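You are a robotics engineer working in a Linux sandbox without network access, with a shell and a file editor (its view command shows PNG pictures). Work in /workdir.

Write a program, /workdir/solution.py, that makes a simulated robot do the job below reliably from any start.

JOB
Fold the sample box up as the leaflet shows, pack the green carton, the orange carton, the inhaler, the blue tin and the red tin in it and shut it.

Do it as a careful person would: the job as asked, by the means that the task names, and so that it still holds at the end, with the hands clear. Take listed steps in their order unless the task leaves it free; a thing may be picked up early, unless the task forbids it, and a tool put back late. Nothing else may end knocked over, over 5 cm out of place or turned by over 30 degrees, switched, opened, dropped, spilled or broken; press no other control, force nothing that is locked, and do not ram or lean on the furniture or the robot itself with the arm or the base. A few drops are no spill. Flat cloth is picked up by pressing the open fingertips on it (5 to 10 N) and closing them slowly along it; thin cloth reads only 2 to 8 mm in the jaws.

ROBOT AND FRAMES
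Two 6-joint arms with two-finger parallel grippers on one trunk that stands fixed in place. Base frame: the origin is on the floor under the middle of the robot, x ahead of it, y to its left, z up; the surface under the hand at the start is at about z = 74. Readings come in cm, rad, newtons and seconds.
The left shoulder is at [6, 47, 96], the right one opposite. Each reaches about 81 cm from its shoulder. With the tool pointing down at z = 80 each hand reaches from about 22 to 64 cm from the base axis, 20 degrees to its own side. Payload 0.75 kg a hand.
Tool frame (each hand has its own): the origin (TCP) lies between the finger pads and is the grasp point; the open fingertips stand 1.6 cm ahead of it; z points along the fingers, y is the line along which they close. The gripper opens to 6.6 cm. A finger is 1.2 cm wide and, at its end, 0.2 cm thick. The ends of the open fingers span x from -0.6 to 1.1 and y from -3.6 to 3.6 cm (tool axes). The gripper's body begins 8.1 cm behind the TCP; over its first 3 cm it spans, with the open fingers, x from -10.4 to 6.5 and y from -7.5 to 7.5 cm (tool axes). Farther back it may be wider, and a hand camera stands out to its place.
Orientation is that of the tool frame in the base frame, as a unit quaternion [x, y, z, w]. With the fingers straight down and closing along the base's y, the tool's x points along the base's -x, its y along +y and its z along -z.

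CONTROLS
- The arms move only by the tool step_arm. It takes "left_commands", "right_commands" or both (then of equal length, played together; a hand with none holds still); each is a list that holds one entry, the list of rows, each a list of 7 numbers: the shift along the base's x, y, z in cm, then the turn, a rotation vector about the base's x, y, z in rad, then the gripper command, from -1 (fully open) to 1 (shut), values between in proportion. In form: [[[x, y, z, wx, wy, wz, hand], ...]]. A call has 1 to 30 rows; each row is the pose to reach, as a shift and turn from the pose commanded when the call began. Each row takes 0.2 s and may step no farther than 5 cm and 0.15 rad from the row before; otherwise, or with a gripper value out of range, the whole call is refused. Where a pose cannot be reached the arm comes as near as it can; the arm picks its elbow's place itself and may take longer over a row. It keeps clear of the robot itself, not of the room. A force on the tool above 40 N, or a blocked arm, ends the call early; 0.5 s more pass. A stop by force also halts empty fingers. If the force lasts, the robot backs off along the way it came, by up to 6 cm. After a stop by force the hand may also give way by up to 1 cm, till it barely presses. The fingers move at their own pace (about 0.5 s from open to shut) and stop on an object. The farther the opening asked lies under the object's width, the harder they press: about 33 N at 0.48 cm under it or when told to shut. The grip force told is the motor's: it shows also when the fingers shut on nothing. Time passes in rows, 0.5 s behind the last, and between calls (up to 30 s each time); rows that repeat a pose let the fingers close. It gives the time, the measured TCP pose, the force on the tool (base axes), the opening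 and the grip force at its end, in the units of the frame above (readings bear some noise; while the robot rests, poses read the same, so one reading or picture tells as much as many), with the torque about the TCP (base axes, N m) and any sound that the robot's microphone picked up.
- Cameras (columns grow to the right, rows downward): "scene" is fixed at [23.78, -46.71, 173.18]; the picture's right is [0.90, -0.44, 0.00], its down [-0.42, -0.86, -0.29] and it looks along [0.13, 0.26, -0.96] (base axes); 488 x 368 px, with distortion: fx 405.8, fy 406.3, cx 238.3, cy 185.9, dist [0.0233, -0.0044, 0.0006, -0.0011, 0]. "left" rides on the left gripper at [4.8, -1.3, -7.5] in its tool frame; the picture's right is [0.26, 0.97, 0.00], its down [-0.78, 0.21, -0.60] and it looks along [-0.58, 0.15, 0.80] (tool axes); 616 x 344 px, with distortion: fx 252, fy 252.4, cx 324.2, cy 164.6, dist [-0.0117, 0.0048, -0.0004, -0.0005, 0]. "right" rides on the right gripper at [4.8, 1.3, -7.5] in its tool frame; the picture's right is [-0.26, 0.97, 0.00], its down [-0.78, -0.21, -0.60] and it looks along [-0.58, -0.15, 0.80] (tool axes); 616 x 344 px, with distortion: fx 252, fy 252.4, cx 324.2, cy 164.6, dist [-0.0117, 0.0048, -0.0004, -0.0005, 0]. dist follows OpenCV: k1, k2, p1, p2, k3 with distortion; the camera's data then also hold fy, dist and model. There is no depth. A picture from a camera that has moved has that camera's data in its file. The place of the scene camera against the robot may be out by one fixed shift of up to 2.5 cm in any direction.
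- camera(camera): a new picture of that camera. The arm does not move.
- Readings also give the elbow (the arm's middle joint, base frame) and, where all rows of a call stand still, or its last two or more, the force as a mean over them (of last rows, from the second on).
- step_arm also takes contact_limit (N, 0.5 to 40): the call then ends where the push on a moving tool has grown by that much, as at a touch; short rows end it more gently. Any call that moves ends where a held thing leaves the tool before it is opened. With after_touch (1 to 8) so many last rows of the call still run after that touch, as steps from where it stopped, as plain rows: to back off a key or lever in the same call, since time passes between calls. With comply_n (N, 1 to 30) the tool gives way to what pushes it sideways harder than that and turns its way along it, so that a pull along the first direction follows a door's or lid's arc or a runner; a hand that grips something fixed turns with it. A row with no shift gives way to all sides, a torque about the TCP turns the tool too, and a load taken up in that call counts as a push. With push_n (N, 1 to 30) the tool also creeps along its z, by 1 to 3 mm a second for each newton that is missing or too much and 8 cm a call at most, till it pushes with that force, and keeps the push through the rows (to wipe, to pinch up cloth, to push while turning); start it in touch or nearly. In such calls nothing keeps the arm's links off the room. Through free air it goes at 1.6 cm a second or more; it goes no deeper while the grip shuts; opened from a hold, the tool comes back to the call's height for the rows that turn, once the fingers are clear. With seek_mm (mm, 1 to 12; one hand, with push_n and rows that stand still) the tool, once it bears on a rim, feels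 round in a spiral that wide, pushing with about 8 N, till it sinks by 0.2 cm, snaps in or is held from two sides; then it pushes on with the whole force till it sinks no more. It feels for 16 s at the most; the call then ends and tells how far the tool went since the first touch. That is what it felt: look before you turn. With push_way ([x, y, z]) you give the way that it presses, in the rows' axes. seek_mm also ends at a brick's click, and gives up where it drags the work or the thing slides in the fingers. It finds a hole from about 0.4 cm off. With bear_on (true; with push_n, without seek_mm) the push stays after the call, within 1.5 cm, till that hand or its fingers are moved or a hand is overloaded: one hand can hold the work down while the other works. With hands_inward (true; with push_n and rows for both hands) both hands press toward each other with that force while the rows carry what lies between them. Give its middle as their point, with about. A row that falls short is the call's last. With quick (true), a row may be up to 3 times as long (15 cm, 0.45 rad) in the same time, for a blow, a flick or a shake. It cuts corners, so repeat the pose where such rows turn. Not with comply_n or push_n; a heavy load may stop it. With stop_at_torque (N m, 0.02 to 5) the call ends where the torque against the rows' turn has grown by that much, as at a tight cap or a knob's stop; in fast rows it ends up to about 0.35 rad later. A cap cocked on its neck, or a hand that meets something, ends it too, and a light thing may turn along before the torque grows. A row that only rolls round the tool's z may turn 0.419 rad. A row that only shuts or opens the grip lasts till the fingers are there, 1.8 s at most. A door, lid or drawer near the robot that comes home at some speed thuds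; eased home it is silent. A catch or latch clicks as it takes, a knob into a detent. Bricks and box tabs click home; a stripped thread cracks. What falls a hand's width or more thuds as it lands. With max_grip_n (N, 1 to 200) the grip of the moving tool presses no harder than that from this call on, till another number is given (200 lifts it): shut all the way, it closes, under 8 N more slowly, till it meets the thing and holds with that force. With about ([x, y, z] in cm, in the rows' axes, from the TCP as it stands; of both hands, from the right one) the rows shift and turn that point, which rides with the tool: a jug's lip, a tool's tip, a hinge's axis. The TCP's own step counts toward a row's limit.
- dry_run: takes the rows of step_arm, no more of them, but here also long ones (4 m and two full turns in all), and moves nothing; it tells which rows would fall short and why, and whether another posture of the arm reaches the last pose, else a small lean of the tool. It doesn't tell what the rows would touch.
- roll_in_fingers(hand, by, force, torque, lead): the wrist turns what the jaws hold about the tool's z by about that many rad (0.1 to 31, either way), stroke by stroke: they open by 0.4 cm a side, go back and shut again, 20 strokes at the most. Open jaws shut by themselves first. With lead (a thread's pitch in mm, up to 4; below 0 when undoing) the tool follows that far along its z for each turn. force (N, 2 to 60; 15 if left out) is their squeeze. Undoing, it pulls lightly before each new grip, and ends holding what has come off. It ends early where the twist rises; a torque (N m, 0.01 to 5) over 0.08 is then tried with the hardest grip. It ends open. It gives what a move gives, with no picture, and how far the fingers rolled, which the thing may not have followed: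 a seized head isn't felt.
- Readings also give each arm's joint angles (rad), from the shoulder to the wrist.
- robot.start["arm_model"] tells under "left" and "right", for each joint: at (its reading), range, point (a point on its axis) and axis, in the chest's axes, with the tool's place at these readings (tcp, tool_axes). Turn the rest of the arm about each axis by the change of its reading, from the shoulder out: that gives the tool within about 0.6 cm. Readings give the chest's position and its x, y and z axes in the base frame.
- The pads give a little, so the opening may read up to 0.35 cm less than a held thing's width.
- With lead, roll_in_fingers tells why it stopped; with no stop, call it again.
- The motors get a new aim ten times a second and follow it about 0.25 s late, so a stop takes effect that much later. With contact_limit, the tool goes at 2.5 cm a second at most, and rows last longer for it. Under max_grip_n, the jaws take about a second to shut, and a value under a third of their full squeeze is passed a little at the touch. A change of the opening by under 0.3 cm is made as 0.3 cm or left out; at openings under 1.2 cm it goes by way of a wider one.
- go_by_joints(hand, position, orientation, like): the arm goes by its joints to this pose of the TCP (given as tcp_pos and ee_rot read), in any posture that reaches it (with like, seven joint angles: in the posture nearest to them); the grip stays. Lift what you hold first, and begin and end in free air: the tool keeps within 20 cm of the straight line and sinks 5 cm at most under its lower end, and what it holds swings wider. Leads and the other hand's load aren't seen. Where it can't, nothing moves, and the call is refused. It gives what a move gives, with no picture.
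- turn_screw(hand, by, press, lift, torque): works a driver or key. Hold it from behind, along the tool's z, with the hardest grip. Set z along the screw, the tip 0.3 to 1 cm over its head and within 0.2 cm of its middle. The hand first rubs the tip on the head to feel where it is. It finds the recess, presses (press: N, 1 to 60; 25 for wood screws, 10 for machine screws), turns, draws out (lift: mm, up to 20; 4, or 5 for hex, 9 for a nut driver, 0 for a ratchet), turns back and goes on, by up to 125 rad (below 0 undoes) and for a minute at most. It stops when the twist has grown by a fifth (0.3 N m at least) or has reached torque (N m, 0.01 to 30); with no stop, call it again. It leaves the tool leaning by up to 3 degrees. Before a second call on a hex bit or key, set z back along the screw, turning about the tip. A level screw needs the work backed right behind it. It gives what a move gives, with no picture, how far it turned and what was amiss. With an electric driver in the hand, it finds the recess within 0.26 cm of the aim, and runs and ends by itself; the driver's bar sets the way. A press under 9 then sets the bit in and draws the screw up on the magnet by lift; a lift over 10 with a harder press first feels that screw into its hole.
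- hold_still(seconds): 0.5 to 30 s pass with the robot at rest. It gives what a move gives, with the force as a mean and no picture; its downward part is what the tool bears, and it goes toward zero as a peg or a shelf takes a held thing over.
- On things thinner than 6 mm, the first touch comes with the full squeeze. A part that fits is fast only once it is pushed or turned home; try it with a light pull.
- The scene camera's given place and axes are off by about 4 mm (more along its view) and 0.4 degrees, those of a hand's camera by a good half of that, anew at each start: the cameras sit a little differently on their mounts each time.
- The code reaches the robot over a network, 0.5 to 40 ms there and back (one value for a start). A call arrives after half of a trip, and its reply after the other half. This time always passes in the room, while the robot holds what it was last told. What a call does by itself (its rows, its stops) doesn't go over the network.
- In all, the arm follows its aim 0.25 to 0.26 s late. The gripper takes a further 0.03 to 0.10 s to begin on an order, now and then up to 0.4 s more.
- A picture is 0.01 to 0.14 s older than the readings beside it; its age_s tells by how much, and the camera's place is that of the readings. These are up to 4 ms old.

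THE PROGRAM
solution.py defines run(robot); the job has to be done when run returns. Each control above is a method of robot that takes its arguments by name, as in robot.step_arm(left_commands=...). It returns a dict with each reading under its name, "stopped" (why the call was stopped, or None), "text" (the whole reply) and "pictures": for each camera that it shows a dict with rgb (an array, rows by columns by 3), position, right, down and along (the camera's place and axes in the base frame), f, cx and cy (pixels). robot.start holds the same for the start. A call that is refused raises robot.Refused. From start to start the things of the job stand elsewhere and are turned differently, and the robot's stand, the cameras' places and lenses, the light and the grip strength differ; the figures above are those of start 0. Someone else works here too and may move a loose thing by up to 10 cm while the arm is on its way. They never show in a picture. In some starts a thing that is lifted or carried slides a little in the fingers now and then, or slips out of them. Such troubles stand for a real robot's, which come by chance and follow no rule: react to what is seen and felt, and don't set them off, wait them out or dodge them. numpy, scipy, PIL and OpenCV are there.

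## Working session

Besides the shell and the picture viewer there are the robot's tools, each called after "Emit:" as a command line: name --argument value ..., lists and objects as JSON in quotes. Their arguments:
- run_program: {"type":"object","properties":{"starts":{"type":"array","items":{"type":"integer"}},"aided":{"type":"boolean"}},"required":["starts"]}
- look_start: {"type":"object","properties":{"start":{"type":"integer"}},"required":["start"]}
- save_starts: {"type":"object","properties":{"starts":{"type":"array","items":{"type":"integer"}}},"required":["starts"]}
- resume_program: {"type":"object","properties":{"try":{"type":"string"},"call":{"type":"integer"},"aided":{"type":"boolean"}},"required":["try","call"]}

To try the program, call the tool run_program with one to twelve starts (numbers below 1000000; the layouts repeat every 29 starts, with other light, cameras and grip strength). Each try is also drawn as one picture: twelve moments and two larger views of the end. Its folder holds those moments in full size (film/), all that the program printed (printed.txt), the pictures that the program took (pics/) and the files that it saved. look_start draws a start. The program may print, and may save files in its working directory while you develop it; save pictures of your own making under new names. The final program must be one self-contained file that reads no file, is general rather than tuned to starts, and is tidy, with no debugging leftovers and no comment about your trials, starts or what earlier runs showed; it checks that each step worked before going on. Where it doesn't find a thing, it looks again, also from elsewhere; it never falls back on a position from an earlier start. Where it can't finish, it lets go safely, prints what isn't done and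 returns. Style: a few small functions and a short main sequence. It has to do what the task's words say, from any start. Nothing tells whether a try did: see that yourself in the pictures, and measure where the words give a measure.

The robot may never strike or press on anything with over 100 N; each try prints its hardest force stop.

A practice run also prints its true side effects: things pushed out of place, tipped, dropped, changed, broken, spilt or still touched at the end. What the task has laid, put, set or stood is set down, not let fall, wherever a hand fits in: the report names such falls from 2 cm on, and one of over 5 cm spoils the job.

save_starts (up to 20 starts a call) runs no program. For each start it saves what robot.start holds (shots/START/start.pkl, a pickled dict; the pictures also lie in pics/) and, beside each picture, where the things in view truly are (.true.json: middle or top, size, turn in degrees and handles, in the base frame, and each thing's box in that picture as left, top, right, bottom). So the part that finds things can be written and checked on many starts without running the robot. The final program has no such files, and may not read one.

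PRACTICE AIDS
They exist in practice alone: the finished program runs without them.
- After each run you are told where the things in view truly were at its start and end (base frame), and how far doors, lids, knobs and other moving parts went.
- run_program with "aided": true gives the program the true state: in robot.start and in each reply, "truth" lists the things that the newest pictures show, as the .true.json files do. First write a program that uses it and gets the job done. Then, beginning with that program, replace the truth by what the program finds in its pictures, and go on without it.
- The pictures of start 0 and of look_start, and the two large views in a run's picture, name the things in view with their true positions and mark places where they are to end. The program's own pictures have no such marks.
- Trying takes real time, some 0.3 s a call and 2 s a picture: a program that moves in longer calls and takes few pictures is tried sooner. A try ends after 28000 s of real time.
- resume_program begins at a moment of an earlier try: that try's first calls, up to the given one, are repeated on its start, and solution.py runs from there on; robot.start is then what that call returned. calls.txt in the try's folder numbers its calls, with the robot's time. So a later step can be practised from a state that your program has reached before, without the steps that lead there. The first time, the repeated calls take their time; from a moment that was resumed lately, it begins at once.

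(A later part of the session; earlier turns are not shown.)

Emit:
run_program --starts '[60,72,79,59,62,64,65,66,67,68,83,82]' --aided true

```text
start 60: the program ran to its end; ended at 1555 s after 1078 calls; force stops 4, the hardest at 41 N; side effects: ws board tipped; ws board on the floor; ws board was pushed out of place; ws box flap is still touched; blue tin was let fall 3 cm into its place; picture: runs/090_start60/film.png
truly, at the start (base frame, cm): sample box middle [36.0, -31.3, 74.1], turned 177.0 degrees; green carton middle [44.7, -4.5, 75.8], turned -159.0 degrees; sample box inside top [36.0, -31.5, 74.3], turned 177.0 degrees; orange carton middle [42.4, 1.7, 75.8], turned -159.0 degrees; inhaler middle [39.6, 7.9, 75.8], turned -159.0 degrees; blue tin middle [41.0, 15.7, 75.8], turned -159.0 degrees; red tin middle [34.1, 13.1, 75.8], turned -159.0 degrees; sample box left side middle [47.7, -31.8, 74.1], turned to 0.0 degrees (shut 90.0, open 0.0); sample box left back ear middle [47.2, -41.4, 74.1], turned to 0.0 degrees (shut 90.0, open 0.0); sample board middle [40.9, 5.6, 74.4], turned -159.0 degrees; sample box back wall middle [35.6, -40.9, 74.1], turned to -0.0 degrees (shut 90.0, open 0.0); sample box left front ear middle [48.1, -22.1, 74.1], turned to -0.0 degrees (shut 90.0, open 0.0); sample box left lid wing middle [45.7, -50.8, 74.1], turned to 0.0 degrees (shut 90.0, open 0.0); sample box front wall middle [36.5, -21.7, 74.1], turned to -0.0 degrees (shut 90.0, open 0.0); sample box leaflet middle [73.8, -35.9, 87.3], turned -104.0 degrees; sample box lid middle [35.2, -50.0, 74.1], turned to 0.0 degrees (shut 90.0, open 0.0)
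truly, at the end (base frame, cm): sample box middle [38.5, 3.9, 74.1], turned 157.0 degrees; green carton middle [43.1, 4.3, 75.2], turned 69.0 degrees; sample box inside top [38.4, 3.8, 74.3], turned 157.0 degrees; orange carton middle [38.8, 6.2, 75.2], turned 68.0 degrees; inhaler middle [33.9, 6.8, 75.2], turned 70.0 degrees; blue tin middle [38.6, 0.1, 75.2], turned 131.0 degrees; red tin middle [34.7, 1.0, 75.2], turned -135.0 degrees; sample box lid flap middle [36.0, -1.9, 92.8], turned to -7.5 degrees (shut 90.0, open 0.0); sample box right lid wing middle [27.9, 1.2, 84.2], turned to 90.3 degrees (shut 90.0, open 0.0); sample box lid middle [35.2, -3.8, 84.4], turned to 54.5 degrees (shut 90.0, open 0.0); sample box right side middle [30.1, 7.4, 76.6], turned to 91.3 degrees (shut 90.0, open 0.0); sample box right back ear middle [29.9, 0.1, 76.5], turned to 89.2 degrees (shut 90.0, open 0.0); sample box left lid wing middle [43.9, -5.5, 84.2], turned to 89.7 degrees (shut 90.0, open 0.0); sample box wall top middle [41.1, 10.2, 79.0], turned to 94.4 degrees (shut 90.0, open 0.0); sample box back wall middle [35.1, -4.1, 76.1], turned to 51.2 degrees (shut 90.0, open 0.0); sample box inner wall middle [41.0, 9.9, 76.6], turned to 84.8 degrees (shut 90.0, open 0.0)
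truly, parts that move: sample box left side turns from 90 (shut) to 0 (open) degrees: 0 at the start, 0 to 144.6 on the way, 91.2 at the end; sample box left back ear turns from 90 (shut) to 0 (open) degrees: 0 at the start, -20.6 to 150.3 on the way, 88.5 at the end; sample box back wall turns from 90 (shut) to 0 (open) degrees: -0 at the start, -1.8 to 90.5 on the way, 51.2 at the end; sample box left front ear turns from 90 (shut) to 0 (open) degrees: -0 at the start, -20.6 to 131 on the way, 89.6 at the end; sample box left lid wing turns from 90 (shut) to 0 (open) degrees: 0 at the start, 0 to 172 on the way, 89.7 at the end; sample box front wall turns from 90 (shut) to 0 (open) degrees: -0 at the start, -4.5 to 98.5 on the way, 89.5 at the end; sample box lid turns from 90 (shut) to 0 (open) degrees: 0 at the start, -0.2 to 95.9 on the way, 54.5 at the end; sample box wall top turns from 90 (shut) to 0 (open) degrees: -0 at the start, -0 to 143.1 on the way, 94.4 at the end

start 72: the program ran to its end; ended at 1374 s after 913 calls; force stops 2, the hardest at 49 N; side effects: none; picture: runs/090_start72/film.png
truly, at the start (base frame, cm): sample box middle [27.2, -24.1, 74.1], turned 171.0 degrees; green carton middle [54.6, 20.3, 75.8], turned -65.0 degrees; sample box inside top [27.2, -24.2, 74.3], turned 171.0 degrees; orange carton middle [48.6, 17.6, 75.8], turned -65.0 degrees; inhaler middle [42.6, 14.4, 75.8], turned -65.0 degrees; blue tin middle [34.7, 15.3, 75.8], turned -65.0 degrees; red tin middle [37.8, 8.6, 75.8], turned -65.0 degrees; sample board middle [44.8, 15.8, 74.4], turned -65.0 degrees; sample box inner wall middle [29.7, -9.1, 74.1], turned to 0.0 degrees (shut 90.0, open 0.0); sample box wall top middle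 [29.2, -11.8, 74.1], turned to -0.0 degrees (shut 90.0, open 0.0); sample box front wall middle [28.8, -14.6, 74.1], turned to -0.0 degrees (shut 90.0, open 0.0); sample box left front ear middle [40.3, -16.3, 74.1], turned to -0.0 degrees (shut 90.0, open 0.0); sample box left side middle [38.7, -25.9, 74.1], turned to 0.0 degrees (shut 90.0, open 0.0); sample box back wall middle [25.7, -33.6, 74.1], turned to -0.0 degrees (shut 90.0, open 0.0); sample box left back ear middle [37.2, -35.4, 74.1], turned to 0.0 degrees (shut 90.0, open 0.0); sample box leaflet middle [58.8, -31.2, 87.3], turned -81.0 degrees
truly, at the end (base frame, cm): sample box middle [30.8, -9.7, 74.1], turned -169.0 degrees; sample box right lid wing middle [22.4, -11.7, 77.3], turned to 92.9 degrees (shut 90.0, open 0.0); sample box lid middle [30.9, -10.4, 79.2], turned to 91.7 degrees (shut 90.0, open 0.0); sample box right side middle [21.7, -11.4, 76.6], turned to 89.2 degrees (shut 90.0, open 0.0); sample box wall top middle [29.5, -2.9, 79.1], turned to 83.7 degrees (shut 90.0, open 0.0); sample box right back ear middle [25.7, -17.6, 76.6], turned to 89.4 degrees (shut 90.0, open 0.0); sample box lid flap middle [29.6, -3.7, 77.3], turned to 87.8 degrees (shut 90.0, open 0.0); sample box inner wall middle [29.5, -3.3, 76.7], turned to 95.4 degrees (shut 90.0, open 0.0); sample box front wall middle [29.4, -2.6, 76.6], turned to 89.4 degrees (shut 90.0, open 0.0); sample box back wall middle [32.1, -16.8, 76.6], turned to 87.3 degrees (shut 90.0, open 0.0); sample box left side middle [39.8, -7.9, 76.6], turned to 89.2 degrees (shut 90.0, open 0.0); sample board middle [44.8, 15.8, 74.4], turned -65.0 degrees; sample box leaflet middle [59.3, -31.1, 87.3], turned -82.0 degrees
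truly, parts that move: sample box inner wall turns from 90 (shut) to 0 (open) degrees: 0 at the start, -0.9 to 108.1 on the way, 95.4 at the end; sample box wall top turns from 90 (shut) to 0 (open) degrees: -0 at the start, -0 to 149 on the way, 83.7 at the end; sample box front wall turns from 90 (shut) to 0 (open) degrees: -0 at the start, -6.7 to 100.7 on the way, 89.4 at the end; sample box left front ear turns from 90 (shut) to 0 (open) degrees: -0 at the start, -8.8 to 141.1 on the way, 89.6 at the end; sample box left side turns from 90 (shut) to 0 (open) degrees: 0 at the start, 0 to 139.6 on the way, 89.2 at the end; sample box back wall turns from 90 (shut) to 0 (open) degrees: -0 at the start, -1.6 to 90.5 on the way, 87.3 at the end; sample box left back ear turns from 90 (shut) to 0 (open) degrees: 0 at the start, -8.8 to 150.3 on the way, 89.4 at the end; sample box left lid wing turns from 90 (shut) to 0 (open) degrees: 0 at the start, 0 to 161 on the way, 89.6 at the end

start 79: the program ran to its end; ended at 1436 s after 1009 calls; force stops 25, the hardest at 47 N; side effects: none; picture: runs/090_start79/film.png
truly, at the start (base frame, cm): sample box middle [36.7, -21.5, 74.1], turned 178.0 degrees; green carton middle [64.5, 11.3, 75.8], turned -127.0 degrees; sample box inside top [36.7, -21.7, 74.3], turned 178.0 degrees; orange carton middle [59.2, 15.2, 75.8], turned -127.0 degrees; inhaler middle [53.5, 18.9, 75.8], turned -127.0 degrees; blue tin middle [50.5, 26.3, 75.8], turned -127.0 degrees; red tin middle [46.1, 20.3, 75.8], turned -127.0 degrees; sample box right front ear middle [25.4, -11.4, 74.1], turned to -0.0 degrees (shut 90.0, open 0.0); sample box inner wall middle [37.2, -6.3, 74.1], turned to -0.0 degrees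 (shut 90.0, open 0.0); sample box wall top middle [37.1, -9.1, 74.1], turned to -0.0 degrees (shut 90.0, open 0.0); sample box front wall middle [37.0, -11.9, 74.1], turned to -0.0 degrees (shut 90.0, open 0.0); sample board middle [55.9, 17.7, 74.4], turned -127.0 degrees; sample box right side middle [25.1, -21.1, 74.1], turned to -0.0 degrees (shut 90.0, open 0.0); sample box left front ear middle [48.6, -12.1, 74.1], turned to -0.0 degrees (shut 90.0, open 0.0); sample box right back ear middle [24.9, -30.7, 74.1], turned to 0.0 degrees (shut 90.0, open 0.0); sample box left side middle [48.4, -21.8, 74.1], turned to 0.0 degrees (shut 90.0, open 0.0)
truly, at the end (base frame, cm): sample box middle [39.2, -14.5, 74.2], turned -175.0 degrees; green carton middle [64.5, 11.3, 75.8], turned -127.0 degrees; sample box inside top [39.2, -14.7, 74.3], turned -175.0 degrees; orange carton middle [59.2, 15.2, 75.8], turned -127.0 degrees; inhaler middle [53.5, 18.9, 75.8], turned -127.0 degrees; blue tin middle [50.5, 26.3, 75.8], turned -127.0 degrees; red tin middle [46.1, 20.3, 75.8], turned -127.0 degrees; sample box right lid wing middle [30.3, -34.3, 74.2], turned to 0.7 degrees (shut 90.0, open 0.0); sample box right back ear middle [32.5, -23.1, 77.2], turned to 63.6 degrees (shut 90.0, open 0.0); sample box lid flap middle [41.5, -41.8, 74.2], turned to 0.1 degrees (shut 90.0, open 0.0); sample box lid middle [40.8, -33.1, 74.2], turned to 0.1 degrees (shut 90.0, open 0.0); sample box back wall middle [40.0, -24.1, 74.2], turned to -0.1 degrees (shut 90.0, open 0.0); sample box left back ear middle [47.2, -21.8, 77.1], turned to 64.5 degrees (shut 90.0, open 0.0); sample box left lid wing middle [51.3, -32.6, 74.2], turned to 0.6 degrees (shut 90.0, open 0.0);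 sample box right side middle [29.4, -15.3, 76.5], turned to 74.9 degrees (shut 90.0, open 0.0); sample board middle [55.9, 17.7, 74.4], turned -127.0 degrees
truly, parts that move: sample box right front ear turns from 90 (shut) to 0 (open) degrees: -0 at the start, -5.4 to 132.6 on the way, 78 at the end; sample box inner wall turns from 90 (shut) to 0 (open) degrees: -0 at the start, -1.5 to 119.7 on the way, 46.7 at the end; sample box wall top turns from 90 (shut) to 0 (open) degrees: -0 at the start, -50.6 to 133.2 on the way, 1.7 at the end; sample box front wall turns from 90 (shut) to 0 (open) degrees: -0 at the start, -7.2 to 102.7 on the way, 49.9 at the end; sample box right side turns from 90 (shut) to 0 (open) degrees: -0 at the start, -0.1 to 137.7 on the way, 74.9 at the end; sample box left front ear turns from 90 (shut) to 0 (open) degrees: -0 at the start, -14.2 to 134.6 on the way, 78.6 at the end; sample box right back ear turns from 90 (shut) to 0 (open) degrees: 0 at the start, -5.4 to 117.8 on the way, 63.6 at the end; sample box left side turns from 90 (shut) to 0 (open) degrees: 0 at the start, 0 to 141.4 on the way, 76 at the end

start 59: the program ran to its end; ended at 1384 s after 970 calls; force stops 7, the hardest at 46 N; side effects: none; picture: runs/090_start59/film.png
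truly, at the start (base frame, cm): sample box middle [32.9, -17.9, 74.1], turned 158.0 degrees; green carton middle [50.1, 13.2, 75.8], turned -150.0 degrees; sample box inside top [32.8, -18.0, 74.3], turned 158.0 degrees; orange carton middle [46.8, 18.9, 75.8], turned -150.0 degrees; inhaler middle [43.1, 24.6, 75.8], turned -150.0 degrees; blue tin middle [43.3, 32.5, 75.8], turned -150.0 degrees; red tin middle [36.9, 28.9, 75.8], turned -150.0 degrees; sample box inner wall middle [38.5, -3.8, 74.1], turned to 0.0 degrees (shut 90.0, open 0.0); sample box wall top middle [37.5, -6.3, 74.1], turned to -0.0 degrees (shut 90.0, open 0.0); sample box front wall middle [36.4, -8.9, 74.1], turned to -0.0 degrees (shut 90.0, open 0.0); sample box right front ear middle [25.7, -4.5, 74.1], turned to -0.0 degrees (shut 90.0, open 0.0); sample box left front ear middle [47.3, -13.1, 74.1], turned to -0.0 degrees (shut 90.0, open 0.0); sample box right side middle [22.1, -13.6, 74.1], turned to 0.0 degrees (shut 90.0, open 0.0); sample board middle [44.7, 22.5, 74.4], turned -150.0 degrees; sample box left side middle [43.7, -22.1, 74.1], turned to 0.0 degrees (shut 90.0, open 0.0); sample box back wall middle [29.3, -26.8, 74.1], turned to -0.0 degrees (shut 90.0, open 0.0)
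truly, at the end (base frame, cm): sample box middle [28.3, -2.5, 74.1], turned -171.0 degrees; sample board middle [44.8, 22.5, 74.4], turned -150.0 degrees; sample box lid flap middle [27.4, 3.2, 80.9], turned to 89.8 degrees (shut 90.0, open 0.0); sample box leaflet middle [59.9, -23.3, 87.3], turned -92.0 degrees; sample box wall top middle [27.2, 4.2, 79.0], turned to 94.8 degrees (shut 90.0, open 0.0); sample box back wall middle [29.4, -9.8, 76.6], turned to 85.8 degrees (shut 90.0, open 0.0); sample box front wall middle [27.2, 4.6, 76.6], turned to 89.4 degrees (shut 90.0, open 0.0); sample box inner wall middle [27.3, 3.9, 76.6], turned to 84.4 degrees (shut 90.0, open 0.0); sample box lid middle [28.4, -3.7, 81.0], turned to 77.5 degrees (shut 90.0, open 0.0); sample box right lid wing middle [19.8, -4.2, 79.3], turned to 93.2 degrees (shut 90.0, open 0.0); sample box left lid wing middle [36.9, -1.5, 79.3], turned to 90.0 degrees (shut 90.0, open 0.0); sample box left side middle [37.3, -1.1, 76.6], turned to 89.8 degrees (shut 90.0, open 0.0); sample box right side middle [19.2, -4.0, 76.6], turned to 89.8 degrees (shut 90.0, open 0.0)
truly, parts that move: sample box inner wall turns from 90 (shut) to 0 (open) degrees: 0 at the start, -3.3 to 107.1 on the way, 84.4 at the end; sample box wall top turns from 90 (shut) to 0 (open) degrees: -0 at the start, -0 to 147 on the way, 94.8 at the end; sample box front wall turns from 90 (shut) to 0 (open) degrees: -0 at the start, -6.8 to 94.1 on the way, 89.4 at the end; sample box right front ear turns from 90 (shut) to 0 (open) degrees: -0 at the start, -29.1 to 128.3 on the way, 89.6 at the end; sample box left front ear turns from 90 (shut) to 0 (open) degrees: -0 at the start, -9.8 to 117.5 on the way, 89.6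 at the end; sample box right side turns from 90 (shut) to 0 (open) degrees: 0 at the start, -0.1 to 147.8 on the way, 89.8 at the end; sample box left side turns from 90 (shut) to 0 (open) degrees: 0 at the start, 0 to 139.1 on the way, 89.8 at the end; sample box back wall turns from 90 (shut) to 0 (open) degrees: -0 at the start, -4.9 to 90.6 on the way, 85.8 at the end

start 62: the program ran to its end; ended at 1192 s after 819 calls; force stops 1, the hardest at 48 N; side effects: none; picture: runs/090_start62/film.png
truly, at the start (base frame, cm): sample box middle [32.2, -12.4, 74.1], turned 150.0 degrees; green carton middle [45.9, 31.6, 75.8], turned -41.0 degrees; sample box inside top [32.1, -12.5, 74.3], turned 150.0 degrees; orange carton middle [41.6, 26.6, 75.8], turned -41.0 degrees; inhaler middle [37.5, 21.1, 75.8], turned -41.0 degrees; blue tin middle [29.9, 18.6, 75.8], turned -41.0 degrees; red tin middle [35.5, 13.8, 75.8], turned -41.0 degrees; sample board middle [38.8, 23.4, 74.4], turned -41.0 degrees; sample box front wall middle [36.9, -4.0, 74.1], turned to -0.0 degrees (shut 90.0, open 0.0); sample box wall top middle [38.3, -1.6, 74.1], turned to -0.0 degrees (shut 90.0, open 0.0); sample box inner wall middle [39.6, 0.8, 74.1], turned to -0.0 degrees (shut 90.0, open 0.0); sample box left side middle [42.3, -18.1, 74.1], turned to 0.0 degrees (shut 90.0, open 0.0); sample box left front ear middle [47.1, -9.6, 74.1], turned to -0.0 degrees (shut 90.0, open 0.0); sample box right side middle [22.1, -6.6, 74.1], turned to 0.0 degrees (shut 90.0, open 0.0); sample box right front ear middle [26.9, 1.8, 74.1], turned to -0.0 degrees (shut 90.0, open 0.0); sample box back wall middle [27.4, -20.7, 74.1], turned to -0.0 degrees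 (shut 90.0, open 0.0)
truly, at the end (base frame, cm): sample box middle [30.2, -10.5, 74.1], turned 176.0 degrees; sample box right lid wing middle [21.6, -10.3, 77.2], turned to 93.7 degrees (shut 90.0, open 0.0); sample box lid middle [30.1, -11.2, 79.1], turned to 92.5 degrees (shut 90.0, open 0.0); sample box right side middle [21.0, -9.8, 76.6], turned to 89.4 degrees (shut 90.0, open 0.0); sample box wall top middle [30.7, -3.6, 79.1], turned to 84.7 degrees (shut 90.0, open 0.0); sample box right back ear middle [23.3, -16.8, 76.6], turned to 89.4 degrees (shut 90.0, open 0.0); sample box lid flap middle [30.6, -4.5, 77.0], turned to 87.1 degrees (shut 90.0, open 0.0); sample box inner wall middle [30.6, -4.0, 76.7], turned to 94.5 degrees (shut 90.0, open 0.0); sample box back wall middle [29.6, -17.7, 76.6], turned to 87.4 degrees (shut 90.0, open 0.0); sample box front wall middle [30.7, -3.3, 76.6], turned to 89.4 degrees (shut 90.0, open 0.0); sample board middle [38.9, 23.4, 74.4], turned -41.0 degrees; sample box left side middle [39.3, -11.1, 76.6], turned to 89.4 degrees (shut 90.0, open 0.0)
truly, parts that move: sample box front wall turns from 90 (shut) to 0 (open) degrees: -0 at the start, -5.5 to 94 on the way, 89.4 at the end; sample box wall top turns from 90 (shut) to 0 (open) degrees: -0 at the start, -0 to 146.7 on the way, 84.7 at the end; sample box inner wall turns from 90 (shut) to 0 (open) degrees: -0 at the start, -0.7 to 107.9 on the way, 94.5 at the end; sample box left side turns from 90 (shut) to 0 (open) degrees: 0 at the start, 0 to 142.5 on the way, 89.4 at the end; sample box left front ear turns from 90 (shut) to 0 (open) degrees: -0 at the start, -17.7 to 119.9 on the way, 89.6 at the end; sample box right side turns from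 90 (shut) to 0 (open) degrees: 0 at the start, 0 to 141.2 on the way, 89.4 at the end; sample box right front ear turns from 90 (shut) to 0 (open) degrees: -0 at the start, -13.9 to 127.5 on the way, 89.6 at the end; sample box back wall turns from 90 (shut) to 0 (open) degrees: -0 at the start, -6.1 to 90.5 on the way, 87.4 at the end

start 64: the program ran to its end; ended at 1288 s after 871 calls; force stops 1, the hardest at 45 N; side effects: none; picture: runs/090_start64/film.png
truly, at the start (base frame, cm): sample box middle [27.6, -22.7, 74.1], turned 174.0 degrees; green carton middle [55.3, 18.7, 75.8], turned -41.0 degrees; sample box inside top [27.6, -22.9, 74.3], turned 174.0 degrees; orange carton middle [51.0, 13.7, 75.8], turned -41.0 degrees; inhaler middle [46.8, 8.3, 75.8], turned -41.0 degrees; blue tin middle [39.2, 6.0, 75.8], turned -41.0 degrees; red tin middle [44.8, 1.1, 75.8], turned -41.0 degrees; sample box left side middle [39.2, -23.9, 74.1], turned to 0.0 degrees (shut 90.0, open 0.0); sample box left back ear middle [38.2, -33.4, 74.1], turned to 0.0 degrees (shut 90.0, open 0.0); sample box left front ear middle [40.1, -14.2, 74.1], turned to -0.0 degrees (shut 90.0, open 0.0); sample board middle [48.2, 10.6, 74.4], turned -41.0 degrees; sample box back wall middle [26.6, -32.3, 74.1], turned to -0.0 degrees (shut 90.0, open 0.0); sample box front wall middle [28.6, -13.1, 74.1], turned to -0.0 degrees (shut 90.0, open 0.0); sample box wall top middle [28.9, -10.4, 74.1], turned to -0.0 degrees (shut 90.0, open 0.0); sample box inner wall middle [29.2, -7.6, 74.1], turned to -0.0 degrees (shut 90.0, open 0.0); sample box left lid wing middle [36.1, -42.7, 74.1], turned to 0.0 degrees (shut 90.0, open 0.0)
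truly, at the end (base frame, cm): sample box inside top [30.8, -11.1, 74.3], turned -164.0 degrees; sample box right lid wing middle [22.7, -13.7, 76.9], turned to 94.1 degrees (shut 90.0, open 0.0); sample box lid middle [31.0, -11.6, 78.8], turned to 94.9 degrees (shut 90.0, open 0.0); sample box right side middle [22.0, -13.4, 76.6], turned to 89.7 degrees (shut 90.0, open 0.0); sample box wall top middle [29.0, -4.4, 79.1], turned to 81.3 degrees (shut 90.0, open 0.0); sample box right back ear middle [26.4, -19.3, 76.6], turned to 89.7 degrees (shut 90.0, open 0.0); sample box back wall middle [32.7, -18.0, 76.6], turned to 87.6 degrees (shut 90.0, open 0.0); sample box inner wall middle [29.1, -4.7, 76.7], turned to 97.7 degrees (shut 90.0, open 0.0); sample box lid flap middle [29.2, -5.2, 76.4], turned to 84.8 degrees (shut 90.0, open 0.0); sample box front wall middle [28.9, -4.0, 76.6], turned to 89.5 degrees (shut 90.0, open 0.0); sample box left side middle [39.6, -8.5, 76.6], turned to 89.7 degrees (shut 90.0, open 0.0); sample board middle [48.2, 10.6, 74.4], turned -41.0 degrees
truly, parts that move: sample box left side turns from 90 (shut) to 0 (open) degrees: 0 at the start, 0 to 142 on the way, 89.7 at the end; sample box left back ear turns from 90 (shut) to 0 (open) degrees: 0 at the start, -18.1 to 152.9 on the way, 89.5 at the end; sample box left front ear turns from 90 (shut) to 0 (open) degrees: -0 at the start, -18.2 to 125.8 on the way, 89.6 at the end; sample box back wall turns from 90 (shut) to 0 (open) degrees: -0 at the start, -1.8 to 90.5 on the way, 87.6 at the end; sample box front wall turns from 90 (shut) to 0 (open) degrees: -0 at the start, -7.7 to 97.1 on the way, 89.5 at the end; sample box wall top turns from 90 (shut) to 0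 (open) degrees: -0 at the start, -0.1 to 141.2 on the way, 81.3 at the end; sample box inner wall turns from 90 (shut) to 0 (open) degrees: -0 at the start, -0.8 to 131.8 on the way, 97.7 at the end; sample box left lid wing turns from 90 (shut) to 0 (open) degrees: 0 at the start, 0 to 171.2 on the way, 90.1 at the end

start 65: the program ran to its end; ended at 1432 s after 996 calls; force stops 3, the hardest at 42 N; side effects: none; picture: runs/090_start65/film.png
truly, at the start (base frame, cm): sample box middle [27.1, -23.6, 74.1], turned 156.0 degrees; green carton middle [52.4, 7.9, 75.8], turned -123.0 degrees; sample box inside top [27.0, -23.8, 74.3], turned 156.0 degrees; orange carton middle [46.8, 11.4, 75.8], turned -123.0 degrees; inhaler middle [40.8, 14.7, 75.8], turned -123.0 degrees; blue tin middle [37.3, 21.9, 75.8], turned -123.0 degrees; red tin middle [33.3, 15.7, 75.8], turned -123.0 degrees; sample box wall top middle [32.2, -12.3, 74.1], turned to -0.0 degrees (shut 90.0, open 0.0); sample box inner wall middle [33.3, -9.8, 74.1], turned to 0.0 degrees (shut 90.0, open 0.0); sample box front wall middle [31.0, -14.8, 74.1], turned to -0.0 degrees (shut 90.0, open 0.0); sample box left front ear middle [41.7, -19.5, 74.1], turned to -0.0 degrees (shut 90.0, open 0.0); sample box right front ear middle [20.5, -10.0, 74.1], turned to -0.0 degrees (shut 90.0, open 0.0); sample board middle [43.3, 13.7, 74.4], turned -123.0 degrees; sample box left side middle [37.7, -28.4, 74.1], turned to 0.0 degrees (shut 90.0, open 0.0); sample box back wall middle [23.2, -32.4, 74.1], turned to -0.0 degrees (shut 90.0, open 0.0); sample box left back ear middle [33.8, -37.1, 74.1], turned to 0.0 degrees (shut 90.0, open 0.0)
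truly, at the end (base frame, cm): sample box middle [30.9, -10.0, 74.1], turned -172.0 degrees; sample box right lid wing middle [22.5, -11.6, 77.0], turned to 93.8 degrees (shut 90.0, open 0.0); sample box lid middle [31.0, -10.7, 78.9], turned to 94.0 degrees (shut 90.0, open 0.0); sample box right side middle [21.8, -11.3, 76.6], turned to 89.5 degrees (shut 90.0, open 0.0); sample box wall top middle [30.0, -3.2, 79.1], turned to 78.9 degrees (shut 90.0, open 0.0); sample box right back ear middle [25.5, -17.7, 76.6], turned to 89.4 degrees (shut 90.0, open 0.0); sample box lid flap middle [30.1, -4.0, 76.7], turned to 85.8 degrees (shut 90.0, open 0.0); sample box inner wall middle [30.0, -3.6, 76.8], turned to 100.1 degrees (shut 90.0, open 0.0); sample box front wall middle [29.9, -2.9, 76.6], turned to 89.5 degrees (shut 90.0, open 0.0); sample box back wall middle [31.9, -17.2, 76.6], turned to 87.5 degrees (shut 90.0, open 0.0); sample box left side middle [40.0, -8.7, 76.6], turned to 89.5 degrees (shut 90.0, open 0.0); sample board middle [43.3, 13.7, 74.4], turned -123.0 degrees; sample box leaflet middle [62.1, -27.0, 87.3], turned -100.0 degrees
truly, parts that move: sample box wall top turns from 90 (shut) to 0 (open) degrees: -0 at the start, -0.1 to 142.9 on the way, 78.9 at the end; sample box inner wall turns from 90 (shut) to 0 (open) degrees: 0 at the start, -1.2 to 121.5 on the way, 100.1 at the end; sample box front wall turns from 90 (shut) to 0 (open) degrees: -0 at the start, -6.7 to 94.4 on the way, 89.5 at the end; sample box left front ear turns from 90 (shut) to 0 (open) degrees: -0 at the start, -2.2 to 116.9 on the way, 89.6 at the end; sample box right front ear turns from 90 (shut) to 0 (open) degrees: -0 at the start, -9.6 to 127.9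 on the way, 89.6 at the end; sample box left side turns from 90 (shut) to 0 (open) degrees: 0 at the start, 0 to 134.8 on the way, 89.5 at the end; sample box back wall turns from 90 (shut) to 0 (open) degrees: -0 at the start, -1.3 to 90.5 on the way, 87.5 at the end; sample box left back ear turns from 90 (shut) to 0 (open) degrees: 0 at the start, -2.3 to 150.5 on the way, 89.4 at the end

start 66: the program ran to its end; ended at 1318 s after 876 calls; force stops 0; side effects: none; picture: runs/090_start66/film.png
truly, at the start (base frame, cm): sample box middle [32.9, -15.7, 74.1], turned 162.0 degrees; green carton middle [49.6, 5.9, 75.8], turned -151.0 degrees; sample box inside top [32.9, -15.9, 74.3], turned 162.0 degrees; orange carton middle [46.4, 11.7, 75.8], turned -151.0 degrees; inhaler middle [42.6, 17.4, 75.8], turned -151.0 degrees; blue tin middle [42.9, 25.3, 75.8], turned -151.0 degrees; red tin middle [36.5, 21.7, 75.8], turned -151.0 degrees; sample board middle [44.3, 15.3, 74.4], turned -151.0 degrees; sample box right front ear middle [25.0, -2.8, 74.1], turned to -0.0 degrees (shut 90.0, open 0.0); sample box right side middle [21.9, -12.0, 74.1], turned to 0.0 degrees (shut 90.0, open 0.0); sample box front wall middle [36.0, -6.6, 74.1], turned to -0.0 degrees (shut 90.0, open 0.0); sample box wall top middle [36.9, -3.9, 74.1], turned to 0.0 degrees (shut 90.0, open 0.0); sample box inner wall middle [37.8, -1.3, 74.1], turned to 0.0 degrees (shut 90.0, open 0.0); sample box right back ear middle [18.9, -21.1, 74.1], turned to 0.0 degrees (shut 90.0, open 0.0); sample box back wall middle [29.9, -24.9, 74.1], turned to -0.0 degrees (shut 90.0, open 0.0); sample box left front ear middle [47.0, -10.2, 74.1], turned to -0.0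 degrees (shut 90.0, open 0.0)
truly, at the end (base frame, cm): sample box middle [30.1, -10.4, 74.1], turned -172.0 degrees; sample box right lid wing middle [21.8, -12.0, 77.1], turned to 98.8 degrees (shut 90.0, open 0.0); sample box lid middle [30.2, -11.1, 78.9], turned to 93.5 degrees (shut 90.0, open 0.0); sample box right side middle [21.0, -11.7, 76.6], turned to 89.5 degrees (shut 90.0, open 0.0); sample box wall top middle [29.1, -3.6, 79.1], turned to 84.9 degrees (shut 90.0, open 0.0); sample box right back ear middle [24.7, -18.1, 76.6], turned to 89.4 degrees (shut 90.0, open 0.0); sample box lid flap middle [29.3, -4.4, 76.8], turned to 86.2 degrees (shut 90.0, open 0.0); sample box back wall middle [31.1, -17.6, 76.6], turned to 87.5 degrees (shut 90.0, open 0.0); sample box inner wall middle [29.2, -4.0, 76.7], turned to 94.3 degrees (shut 90.0, open 0.0); sample box front wall middle [29.1, -3.3, 76.6], turned to 89.4 degrees (shut 90.0, open 0.0); sample box left side middle [39.2, -9.1, 76.6], turned to 89.5 degrees (shut 90.0, open 0.0); sample board middle [44.3, 15.3, 74.4], turned -151.0 degrees; sample box leaflet middle [61.5, -27.3, 87.3], turned -83.0 degrees
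truly, parts that move: sample box right front ear turns from 90 (shut) to 0 (open) degrees: -0 at the start, -27 to 125.9 on the way, 89.6 at the end; sample box right side turns from 90 (shut) to 0 (open) degrees: 0 at the start, 0 to 146.6 on the way, 89.5 at the end; sample box front wall turns from 90 (shut) to 0 (open) degrees: -0 at the start, -4.2 to 92.4 on the way, 89.4 at the end; sample box wall top turns from 90 (shut) to 0 (open) degrees: 0 at the start, -0.1 to 144.3 on the way, 84.9 at the end; sample box inner wall turns from 90 (shut) to 0 (open) degrees: 0 at the start, -0.8 to 107.4 on the way, 94.3 at the end; sample box right back ear turns from 90 (shut) to 0 (open) degrees: 0 at the start, -27 to 161.9 on the way, 89.4 at the end; sample box back wall turns from 90 (shut) to 0 (open) degrees: -0 at the start, -1.3 to 90.5 on the way, 87.5 at the end; sample box left front ear turns from 90 (shut) to 0 (open) degrees: -0 at the start, -17 to 118.3 on the way, 89.6 at the end

start 67: the program ran to its end; ended at 1553 s after 1086 calls; force stops 4, the hardest at 49 N; side effects: none; picture: runs/090_start67/film.png
truly, at the start (base frame, cm): sample box middle [29.8, -22.2, 74.1], turned 166.0 degrees; green carton middle [43.6, 4.2, 75.8], turned -169.0 degrees; sample box inside top [29.8, -22.3, 74.3], turned 166.0 degrees; orange carton middle [42.3, 10.7, 75.8], turned -169.0 degrees; inhaler middle [40.6, 17.3, 75.8], turned -169.0 degrees; blue tin middle [43.4, 24.8, 75.8], turned -169.0 degrees; red tin middle [36.1, 23.4, 75.8], turned -169.0 degrees; sample box left front ear middle [43.5, -15.6, 74.1], turned to -0.0 degrees (shut 90.0, open 0.0); sample box front wall middle [32.2, -12.8, 74.1], turned to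 -0.0 degrees (shut 90.0, open 0.0); sample box left side middle [41.1, -25.1, 74.1], turned to 0.0 degrees (shut 90.0, open 0.0); sample box wall top middle [32.9, -10.1, 74.1], turned to -0.0 degrees (shut 90.0, open 0.0); sample box inner wall middle [33.6, -7.5, 74.1], turned to -0.0 degrees (shut 90.0, open 0.0); sample box left back ear middle [38.7, -34.3, 74.1], turned to 0.0 degrees (shut 90.0, open 0.0); sample box back wall middle [27.4, -31.5, 74.1], turned to -0.0 degrees (shut 90.0, open 0.0); sample box right front ear middle [21.0, -9.8, 74.1], turned to -0.0 degrees (shut 90.0, open 0.0); sample box right side middle [18.6, -19.3, 74.1], turned to 0.0 degrees (shut 90.0, open 0.0)
truly, at the end (base frame, cm): sample box middle [35.7, -26.7, 74.1], turned -113.0 degrees; green carton middle [36.2, -23.3, 75.2], turned -23.0 degrees; sample box inside top [35.8, -26.8, 74.3], turned -113.0 degrees; orange carton middle [32.2, -26.2, 75.2], turned 157.0 degrees; inhaler middle [30.8, -31.0, 75.2], turned 144.0 degrees; blue tin middle [36.3, -29.9, 75.2], turned 152.0 degrees; red tin middle [35.9, -33.8, 75.2], turned -131.0 degrees; sample box lid flap middle [46.9, -31.5, 91.3], turned to 66.6 degrees (shut 90.0, open 0.0); sample box right lid wing middle [42.1, -38.9, 84.4], turned to 92.9 degrees (shut 90.0, open 0.0); sample box lid middle [47.1, -31.6, 83.7], turned to 39.8 degrees (shut 90.0, open 0.0); sample box right side middle [32.1, -35.1, 76.6], turned to 91.6 degrees (shut 90.0, open 0.0); sample box wall top middle [29.4, -24.0, 79.1], turned to 87.1 degrees (shut 90.0, open 0.0); sample box right back ear middle [39.5, -35.3, 76.5], turned to 88.8 degrees (shut 90.0, open 0.0); sample box left lid wing middle [48.9, -23.0, 84.4], turned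 to 90.1 degrees (shut 90.0, open 0.0); sample box inner wall middle [29.7, -24.2, 76.7], turned to 92.1 degrees (shut 90.0, open 0.0); sample box front wall middle [29.1, -23.9, 76.6], turned to 89.4 degrees (shut 90.0, open 0.0)
truly, parts that move: sample box left front ear turns from 90 (shut) to 0 (open) degrees: -0 at the start, -27.8 to 117.9 on the way, 89.6 at the end; sample box front wall turns from 90 (shut) to 0 (open) degrees: -0 at the start, -5.4 to 93.7 on the way, 89.4 at the end; sample box left side turns from 90 (shut) to 0 (open) degrees: 0 at the start, 0 to 146.3 on the way, 89 at the end; sample box wall top turns from 90 (shut) to 0 (open) degrees: -0 at the start, -0.1 to 145.2 on the way, 87.1 at the end; sample box inner wall turns from 90 (shut) to 0 (open) degrees: -0 at the start, -0.7 to 108.6 on the way, 92.1 at the end; sample box left back ear turns from 90 (shut) to 0 (open) degrees: 0 at the start, -27.7 to 153.4 on the way, 85.4 at the end; sample box back wall turns from 90 (shut) to 0 (open) degrees: -0 at the start, -1.6 to 91.3 on the way, 38 at the end; sample box right front ear turns from 90 (shut) to 0 (open) degrees: -0 at the start, -7 to 128.5 on the way, 89.6 at the end

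start 68: the program ran to its end; ended at 1265 s after 849 calls; force stops 2, the hardest at 42 N; side effects: none; picture: runs/090_start68/film.png
truly, at the start (base frame, cm): sample box middle [36.2, -8.1, 74.1], turned -165.0 degrees; green carton middle [54.3, 15.2, 75.8], turned -129.0 degrees; sample box inside top [36.3, -8.2, 74.3], turned -165.0 degrees; orange carton middle [49.2, 19.4, 75.8], turned -129.0 degrees; inhaler middle [43.7, 23.4, 75.8], turned -129.0 degrees; blue tin middle [41.1, 30.9, 75.8], turned -129.0 degrees; red tin middle [36.4, 25.2, 75.8], turned -129.0 degrees; sample box front wall middle [33.8, 1.3, 74.1], turned to -0.0 degrees (shut 90.0, open 0.0); sample box right side middle [25.0, -11.0, 74.1], turned to 0.0 degrees (shut 90.0, open 0.0); sample box back wall middle [38.7, -17.4, 74.1], turned to -0.0 degrees (shut 90.0, open 0.0); sample box wall top middle [33.1, 4.0, 74.1], turned to -0.0 degrees (shut 90.0, open 0.0); sample box right front ear middle [22.5, -1.6, 74.1], turned to -0.0 degrees (shut 90.0, open 0.0); sample box left side middle [47.5, -5.1, 74.1], turned to 0.0 degrees (shut 90.0, open 0.0); sample box right back ear middle [27.4, -20.2, 74.1], turned to 0.0 degrees (shut 90.0, open 0.0); sample box inner wall middle [32.4, 6.6, 74.1], turned to 0.0 degrees (shut 90.0, open 0.0); sample box left front ear middle [45.0, 4.3, 74.1], turned to -0.0 degrees (shut 90.0, open 0.0)
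truly, at the end (base frame, cm): sample box middle [29.4, -11.5, 74.1], turned 175.0 degrees; sample box right lid wing middle [20.9, -11.1, 77.2], turned to 93.8 degrees (shut 90.0, open 0.0); sample box lid middle [29.4, -12.2, 79.1], turned to 92.3 degrees (shut 90.0, open 0.0); sample box right side middle [20.3, -10.6, 76.6], turned to 89.4 degrees (shut 90.0, open 0.0); sample box wall top middle [30.1, -4.6, 79.1], turned to 83.3 degrees (shut 90.0, open 0.0); sample box right back ear middle [22.4, -17.7, 76.6], turned to 89.4 degrees (shut 90.0, open 0.0); sample box lid flap middle [30.0, -5.5, 77.1], turned to 87.3 degrees (shut 90.0, open 0.0); sample box inner wall middle [30.0, -5.0, 76.7], turned to 95.8 degrees (shut 90.0, open 0.0); sample box back wall middle [28.8, -18.7, 76.6], turned to 87.4 degrees (shut 90.0, open 0.0); sample box front wall middle [30.1, -4.3, 76.6], turned to 89.4 degrees (shut 90.0, open 0.0); sample box left side middle [38.6, -12.3, 76.6], turned to 89.4 degrees (shut 90.0, open 0.0); sample board middle [46.0, 22.1, 74.4], turned -129.0 degrees
truly, parts that move: sample box front wall turns from 90 (shut) to 0 (open) degrees: -0 at the start, -3.5 to 93.9 on the way, 89.4 at the end; sample box right side turns from 90 (shut) to 0 (open) degrees: 0 at the start, 0 to 136.9 on the way, 89.4 at the end; sample box back wall turns from 90 (shut) to 0 (open) degrees: -0 at the start, -4.8 to 90.5 on the way, 87.4 at the end; sample box wall top turns from 90 (shut) to 0 (open) degrees: -0 at the start, -0.1 to 147.9 on the way, 83.3 at the end; sample box right front ear turns from 90 (shut) to 0 (open) degrees: -0 at the start, -8.2 to 126.7 on the way, 89.6 at the end; sample box left side turns from 90 (shut) to 0 (open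) degrees: 0 at the start, 0 to 145.2 on the way, 89.4 at the end; sample box right back ear turns from 90 (shut) to 0 (open) degrees: 0 at the start, -8.1 to 158.4 on the way, 89.4 at the end; sample box inner wall turns from 90 (shut) to 0 (open) degrees: 0 at the start, -1.2 to 108.4 on the way, 95.8 at the end

start 83: the program ran to its end; ended at 1238 s after 823 calls; force stops 1, the hardest at 40 N; side effects: none; picture: runs/090_start83/film.png
truly, at the start (base frame, cm): sample box middle [38.7, -10.5, 74.1], turned -158.0 degrees; green carton middle [65.2, 16.3, 75.8], turned -91.0 degrees; sample box inside top [38.8, -10.7, 74.3], turned -158.0 degrees; orange carton middle [58.6, 16.4, 75.8], turned -91.0 degrees; inhaler middle [51.8, 16.1, 75.8], turned -91.0 degrees; blue tin middle [45.1, 20.4, 75.8], turned -91.0 degrees; red tin middle [44.9, 13.0, 75.8], turned -91.0 degrees; sample board middle [54.4, 16.5, 74.4], turned -91.0 degrees; sample box right front ear middle [24.3, -5.8, 74.1], turned to -0.0 degrees (shut 90.0, open 0.0); sample box right side middle [28.0, -14.8, 74.1], turned to 0.0 degrees (shut 90.0, open 0.0); sample box front wall middle [35.2, -1.6, 74.1], turned to -0.0 degrees (shut 90.0, open 0.0); sample box wall top middle [34.1, 1.0, 74.1], turned to -0.0 degrees (shut 90.0, open 0.0); sample box inner wall middle [33.1, 3.5, 74.1], turned to 0.0 degrees (shut 90.0, open 0.0); sample box right back ear middle [31.6, -23.7, 74.1], turned to 0.0 degrees (shut 90.0, open 0.0); sample box back wall middle [42.3, -19.4, 74.1], turned to -0.0 degrees (shut 90.0, open 0.0); sample box left front ear middle [45.9, 2.9, 74.1], turned to -0.0 degrees (shut 90.0, open 0.0)
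truly, at the end (base frame, cm): sample box middle [30.9, -10.3, 74.1], turned 179.0 degrees; sample box right lid wing middle [22.2, -10.6, 77.1], turned to 91.5 degrees (shut 90.0, open 0.0); sample box lid middle [30.8, -11.0, 79.0], turned to 93.0 degrees (shut 90.0, open 0.0); sample box right side middle [21.7, -10.1, 76.6], turned to 89.3 degrees (shut 90.0, open 0.0); sample box wall top middle [31.0, -3.5, 79.1], turned to 84.9 degrees (shut 90.0, open 0.0); sample box lid flap middle [31.0, -4.3, 76.9], turned to 86.3 degrees (shut 90.0, open 0.0); sample box inner wall middle [31.0, -3.8, 76.7], turned to 94.5 degrees (shut 90.0, open 0.0); sample box back wall middle [30.7, -17.6, 76.6], turned to 87.4 degrees (shut 90.0, open 0.0); sample box front wall middle [31.0, -3.1, 76.6], turned to 89.4 degrees (shut 90.0, open 0.0); sample box left side middle [40.0, -10.5, 76.6], turned to 89.3 degrees (shut 90.0, open 0.0); sample board middle [54.4, 16.5, 74.4], turned -91.0 degrees
truly, parts that move: sample box right front ear turns from 90 (shut) to 0 (open) degrees: -0 at the start, -6.1 to 129 on the way, 89.6 at the end; sample box right side turns from 90 (shut) to 0 (open) degrees: 0 at the start, -0.1 to 138 on the way, 89.3 at the end; sample box front wall turns from 90 (shut) to 0 (open) degrees: -0 at the start, -6.2 to 94.1 on the way, 89.4 at the end; sample box wall top turns from 90 (shut) to 0 (open) degrees: -0 at the start, -0.1 to 142.1 on the way, 84.9 at the end; sample box inner wall turns from 90 (shut) to 0 (open) degrees: 0 at the start, -0.9 to 108.6 on the way, 94.5 at the end; sample box right back ear turns from 90 (shut) to 0 (open) degrees: 0 at the start, -6.1 to 158.6 on the way, 89.6 at the end; sample box back wall turns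 from 90 (shut) to 0 (open) degrees: -0 at the start, -1.5 to 90.5 on the way, 87.4 at the end; sample box left front ear turns from 90 (shut) to 0 (open) degrees: -0 at the start, -15.3 to 116.8 on the way, 89.6 at the end

start 82: the program ran to its end; ended at 1304 s after 878 calls; force stops 2, the hardest at 48 N; side effects: none; picture: runs/090_start82/film.png
truly, at the start (base frame, cm): sample box middle [39.3, -24.9, 74.1], turned 171.0 degrees; green carton middle [55.2, 4.1, 75.8], turned 158.0 degrees; sample box inside top [39.3, -25.1, 74.3], turned 171.0 degrees; orange carton middle [57.6, 10.2, 75.8], turned 158.0 degrees; inhaler middle [59.7, 16.7, 75.8], turned 158.0 degrees; blue tin middle [66.1, 21.5, 75.8], turned 158.0 degrees; red tin middle [59.3, 24.2, 75.8], turned 158.0 degrees; sample box right front ear middle [29.5, -13.4, 74.1], turned to -0.0 degrees (shut 90.0, open 0.0); sample box front wall middle [40.9, -15.4, 74.1], turned to -0.0 degrees (shut 90.0, open 0.0); sample box wall top middle [41.3, -12.6, 74.1], turned to -0.0 degrees (shut 90.0, open 0.0); sample box right side middle [27.9, -23.0, 74.1], turned to 0.0 degrees (shut 90.0, open 0.0); sample box inner wall middle [41.8, -9.9, 74.1], turned to -0.0 degrees (shut 90.0, open 0.0); sample box right back ear middle [26.3, -32.4, 74.1], turned to 0.0 degrees (shut 90.0, open 0.0); sample box left front ear middle [52.4, -17.2, 74.1], turned to -0.0 degrees (shut 90.0, open 0.0); sample box back wall middle [37.7, -34.4, 74.1], turned to -0.0 degrees (shut 90.0, open 0.0); sample box left side middle [50.8, -26.8, 74.1], turned to 0.0 degrees (shut 90.0, open 0.0)
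truly, at the end (base frame, cm): sample box middle [30.7, -11.1, 74.1], turned 175.0 degrees; sample box right lid wing middle [22.1, -10.5, 77.3], turned to 95.2 degrees (shut 90.0, open 0.0); sample box lid middle [30.6, -11.6, 79.1], turned to 89.9 degrees (shut 90.0, open 0.0); sample box right side middle [21.5, -10.2, 76.6], turned to 89.1 degrees (shut 90.0, open 0.0); sample box wall top middle [31.3, -4.2, 79.1], turned to 84.0 degrees (shut 90.0, open 0.0); sample box right back ear middle [23.6, -17.2, 76.6], turned to 89.6 degrees (shut 90.0, open 0.0); sample box lid flap middle [31.2, -5.0, 77.2], turned to 90.1 degrees (shut 90.0, open 0.0); sample box inner wall middle [31.3, -4.6, 76.7], turned to 95.1 degrees (shut 90.0, open 0.0); sample box front wall middle [31.3, -3.9, 76.6], turned to 89.4 degrees (shut 90.0, open 0.0); sample box back wall middle [30.0, -18.2, 76.6], turned to 89.5 degrees (shut 90.0, open 0.0); sample box left side middle [39.8, -11.9, 76.6], turned to 89.1 degrees (shut 90.0, open 0.0); sample board middle [59.2, 14.1, 74.4], turned 158.0 degrees
truly, parts that move: sample box right front ear turns from 90 (shut) to 0 (open) degrees: -0 at the start, -13.5 to 148.8 on the way, 89.6 at the end; sample box front wall turns from 90 (shut) to 0 (open) degrees: -0 at the start, -3.7 to 107 on the way, 89.4 at the end; sample box wall top turns from 90 (shut) to 0 (open) degrees: -0 at the start, -0 to 146.6 on the way, 84 at the end; sample box right side turns from 90 (shut) to 0 (open) degrees: 0 at the start, 0 to 141 on the way, 89.1 at the end; sample box inner wall turns from 90 (shut) to 0 (open) degrees: -0 at the start, -1.4 to 108.1 on the way, 95.1 at the end; sample box right back ear turns from 90 (shut) to 0 (open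) degrees: 0 at the start, -13.5 to 153.9 on the way, 89.6 at the end; sample box left front ear turns from 90 (shut) to 0 (open) degrees: -0 at the start, -16.4 to 148.7 on the way, 89.6 at the end; sample box back wall turns from 90 (shut) to 0 (open) degrees: -0 at the start, -3.3 to 90.5 on the way, 89.5 at the end
```

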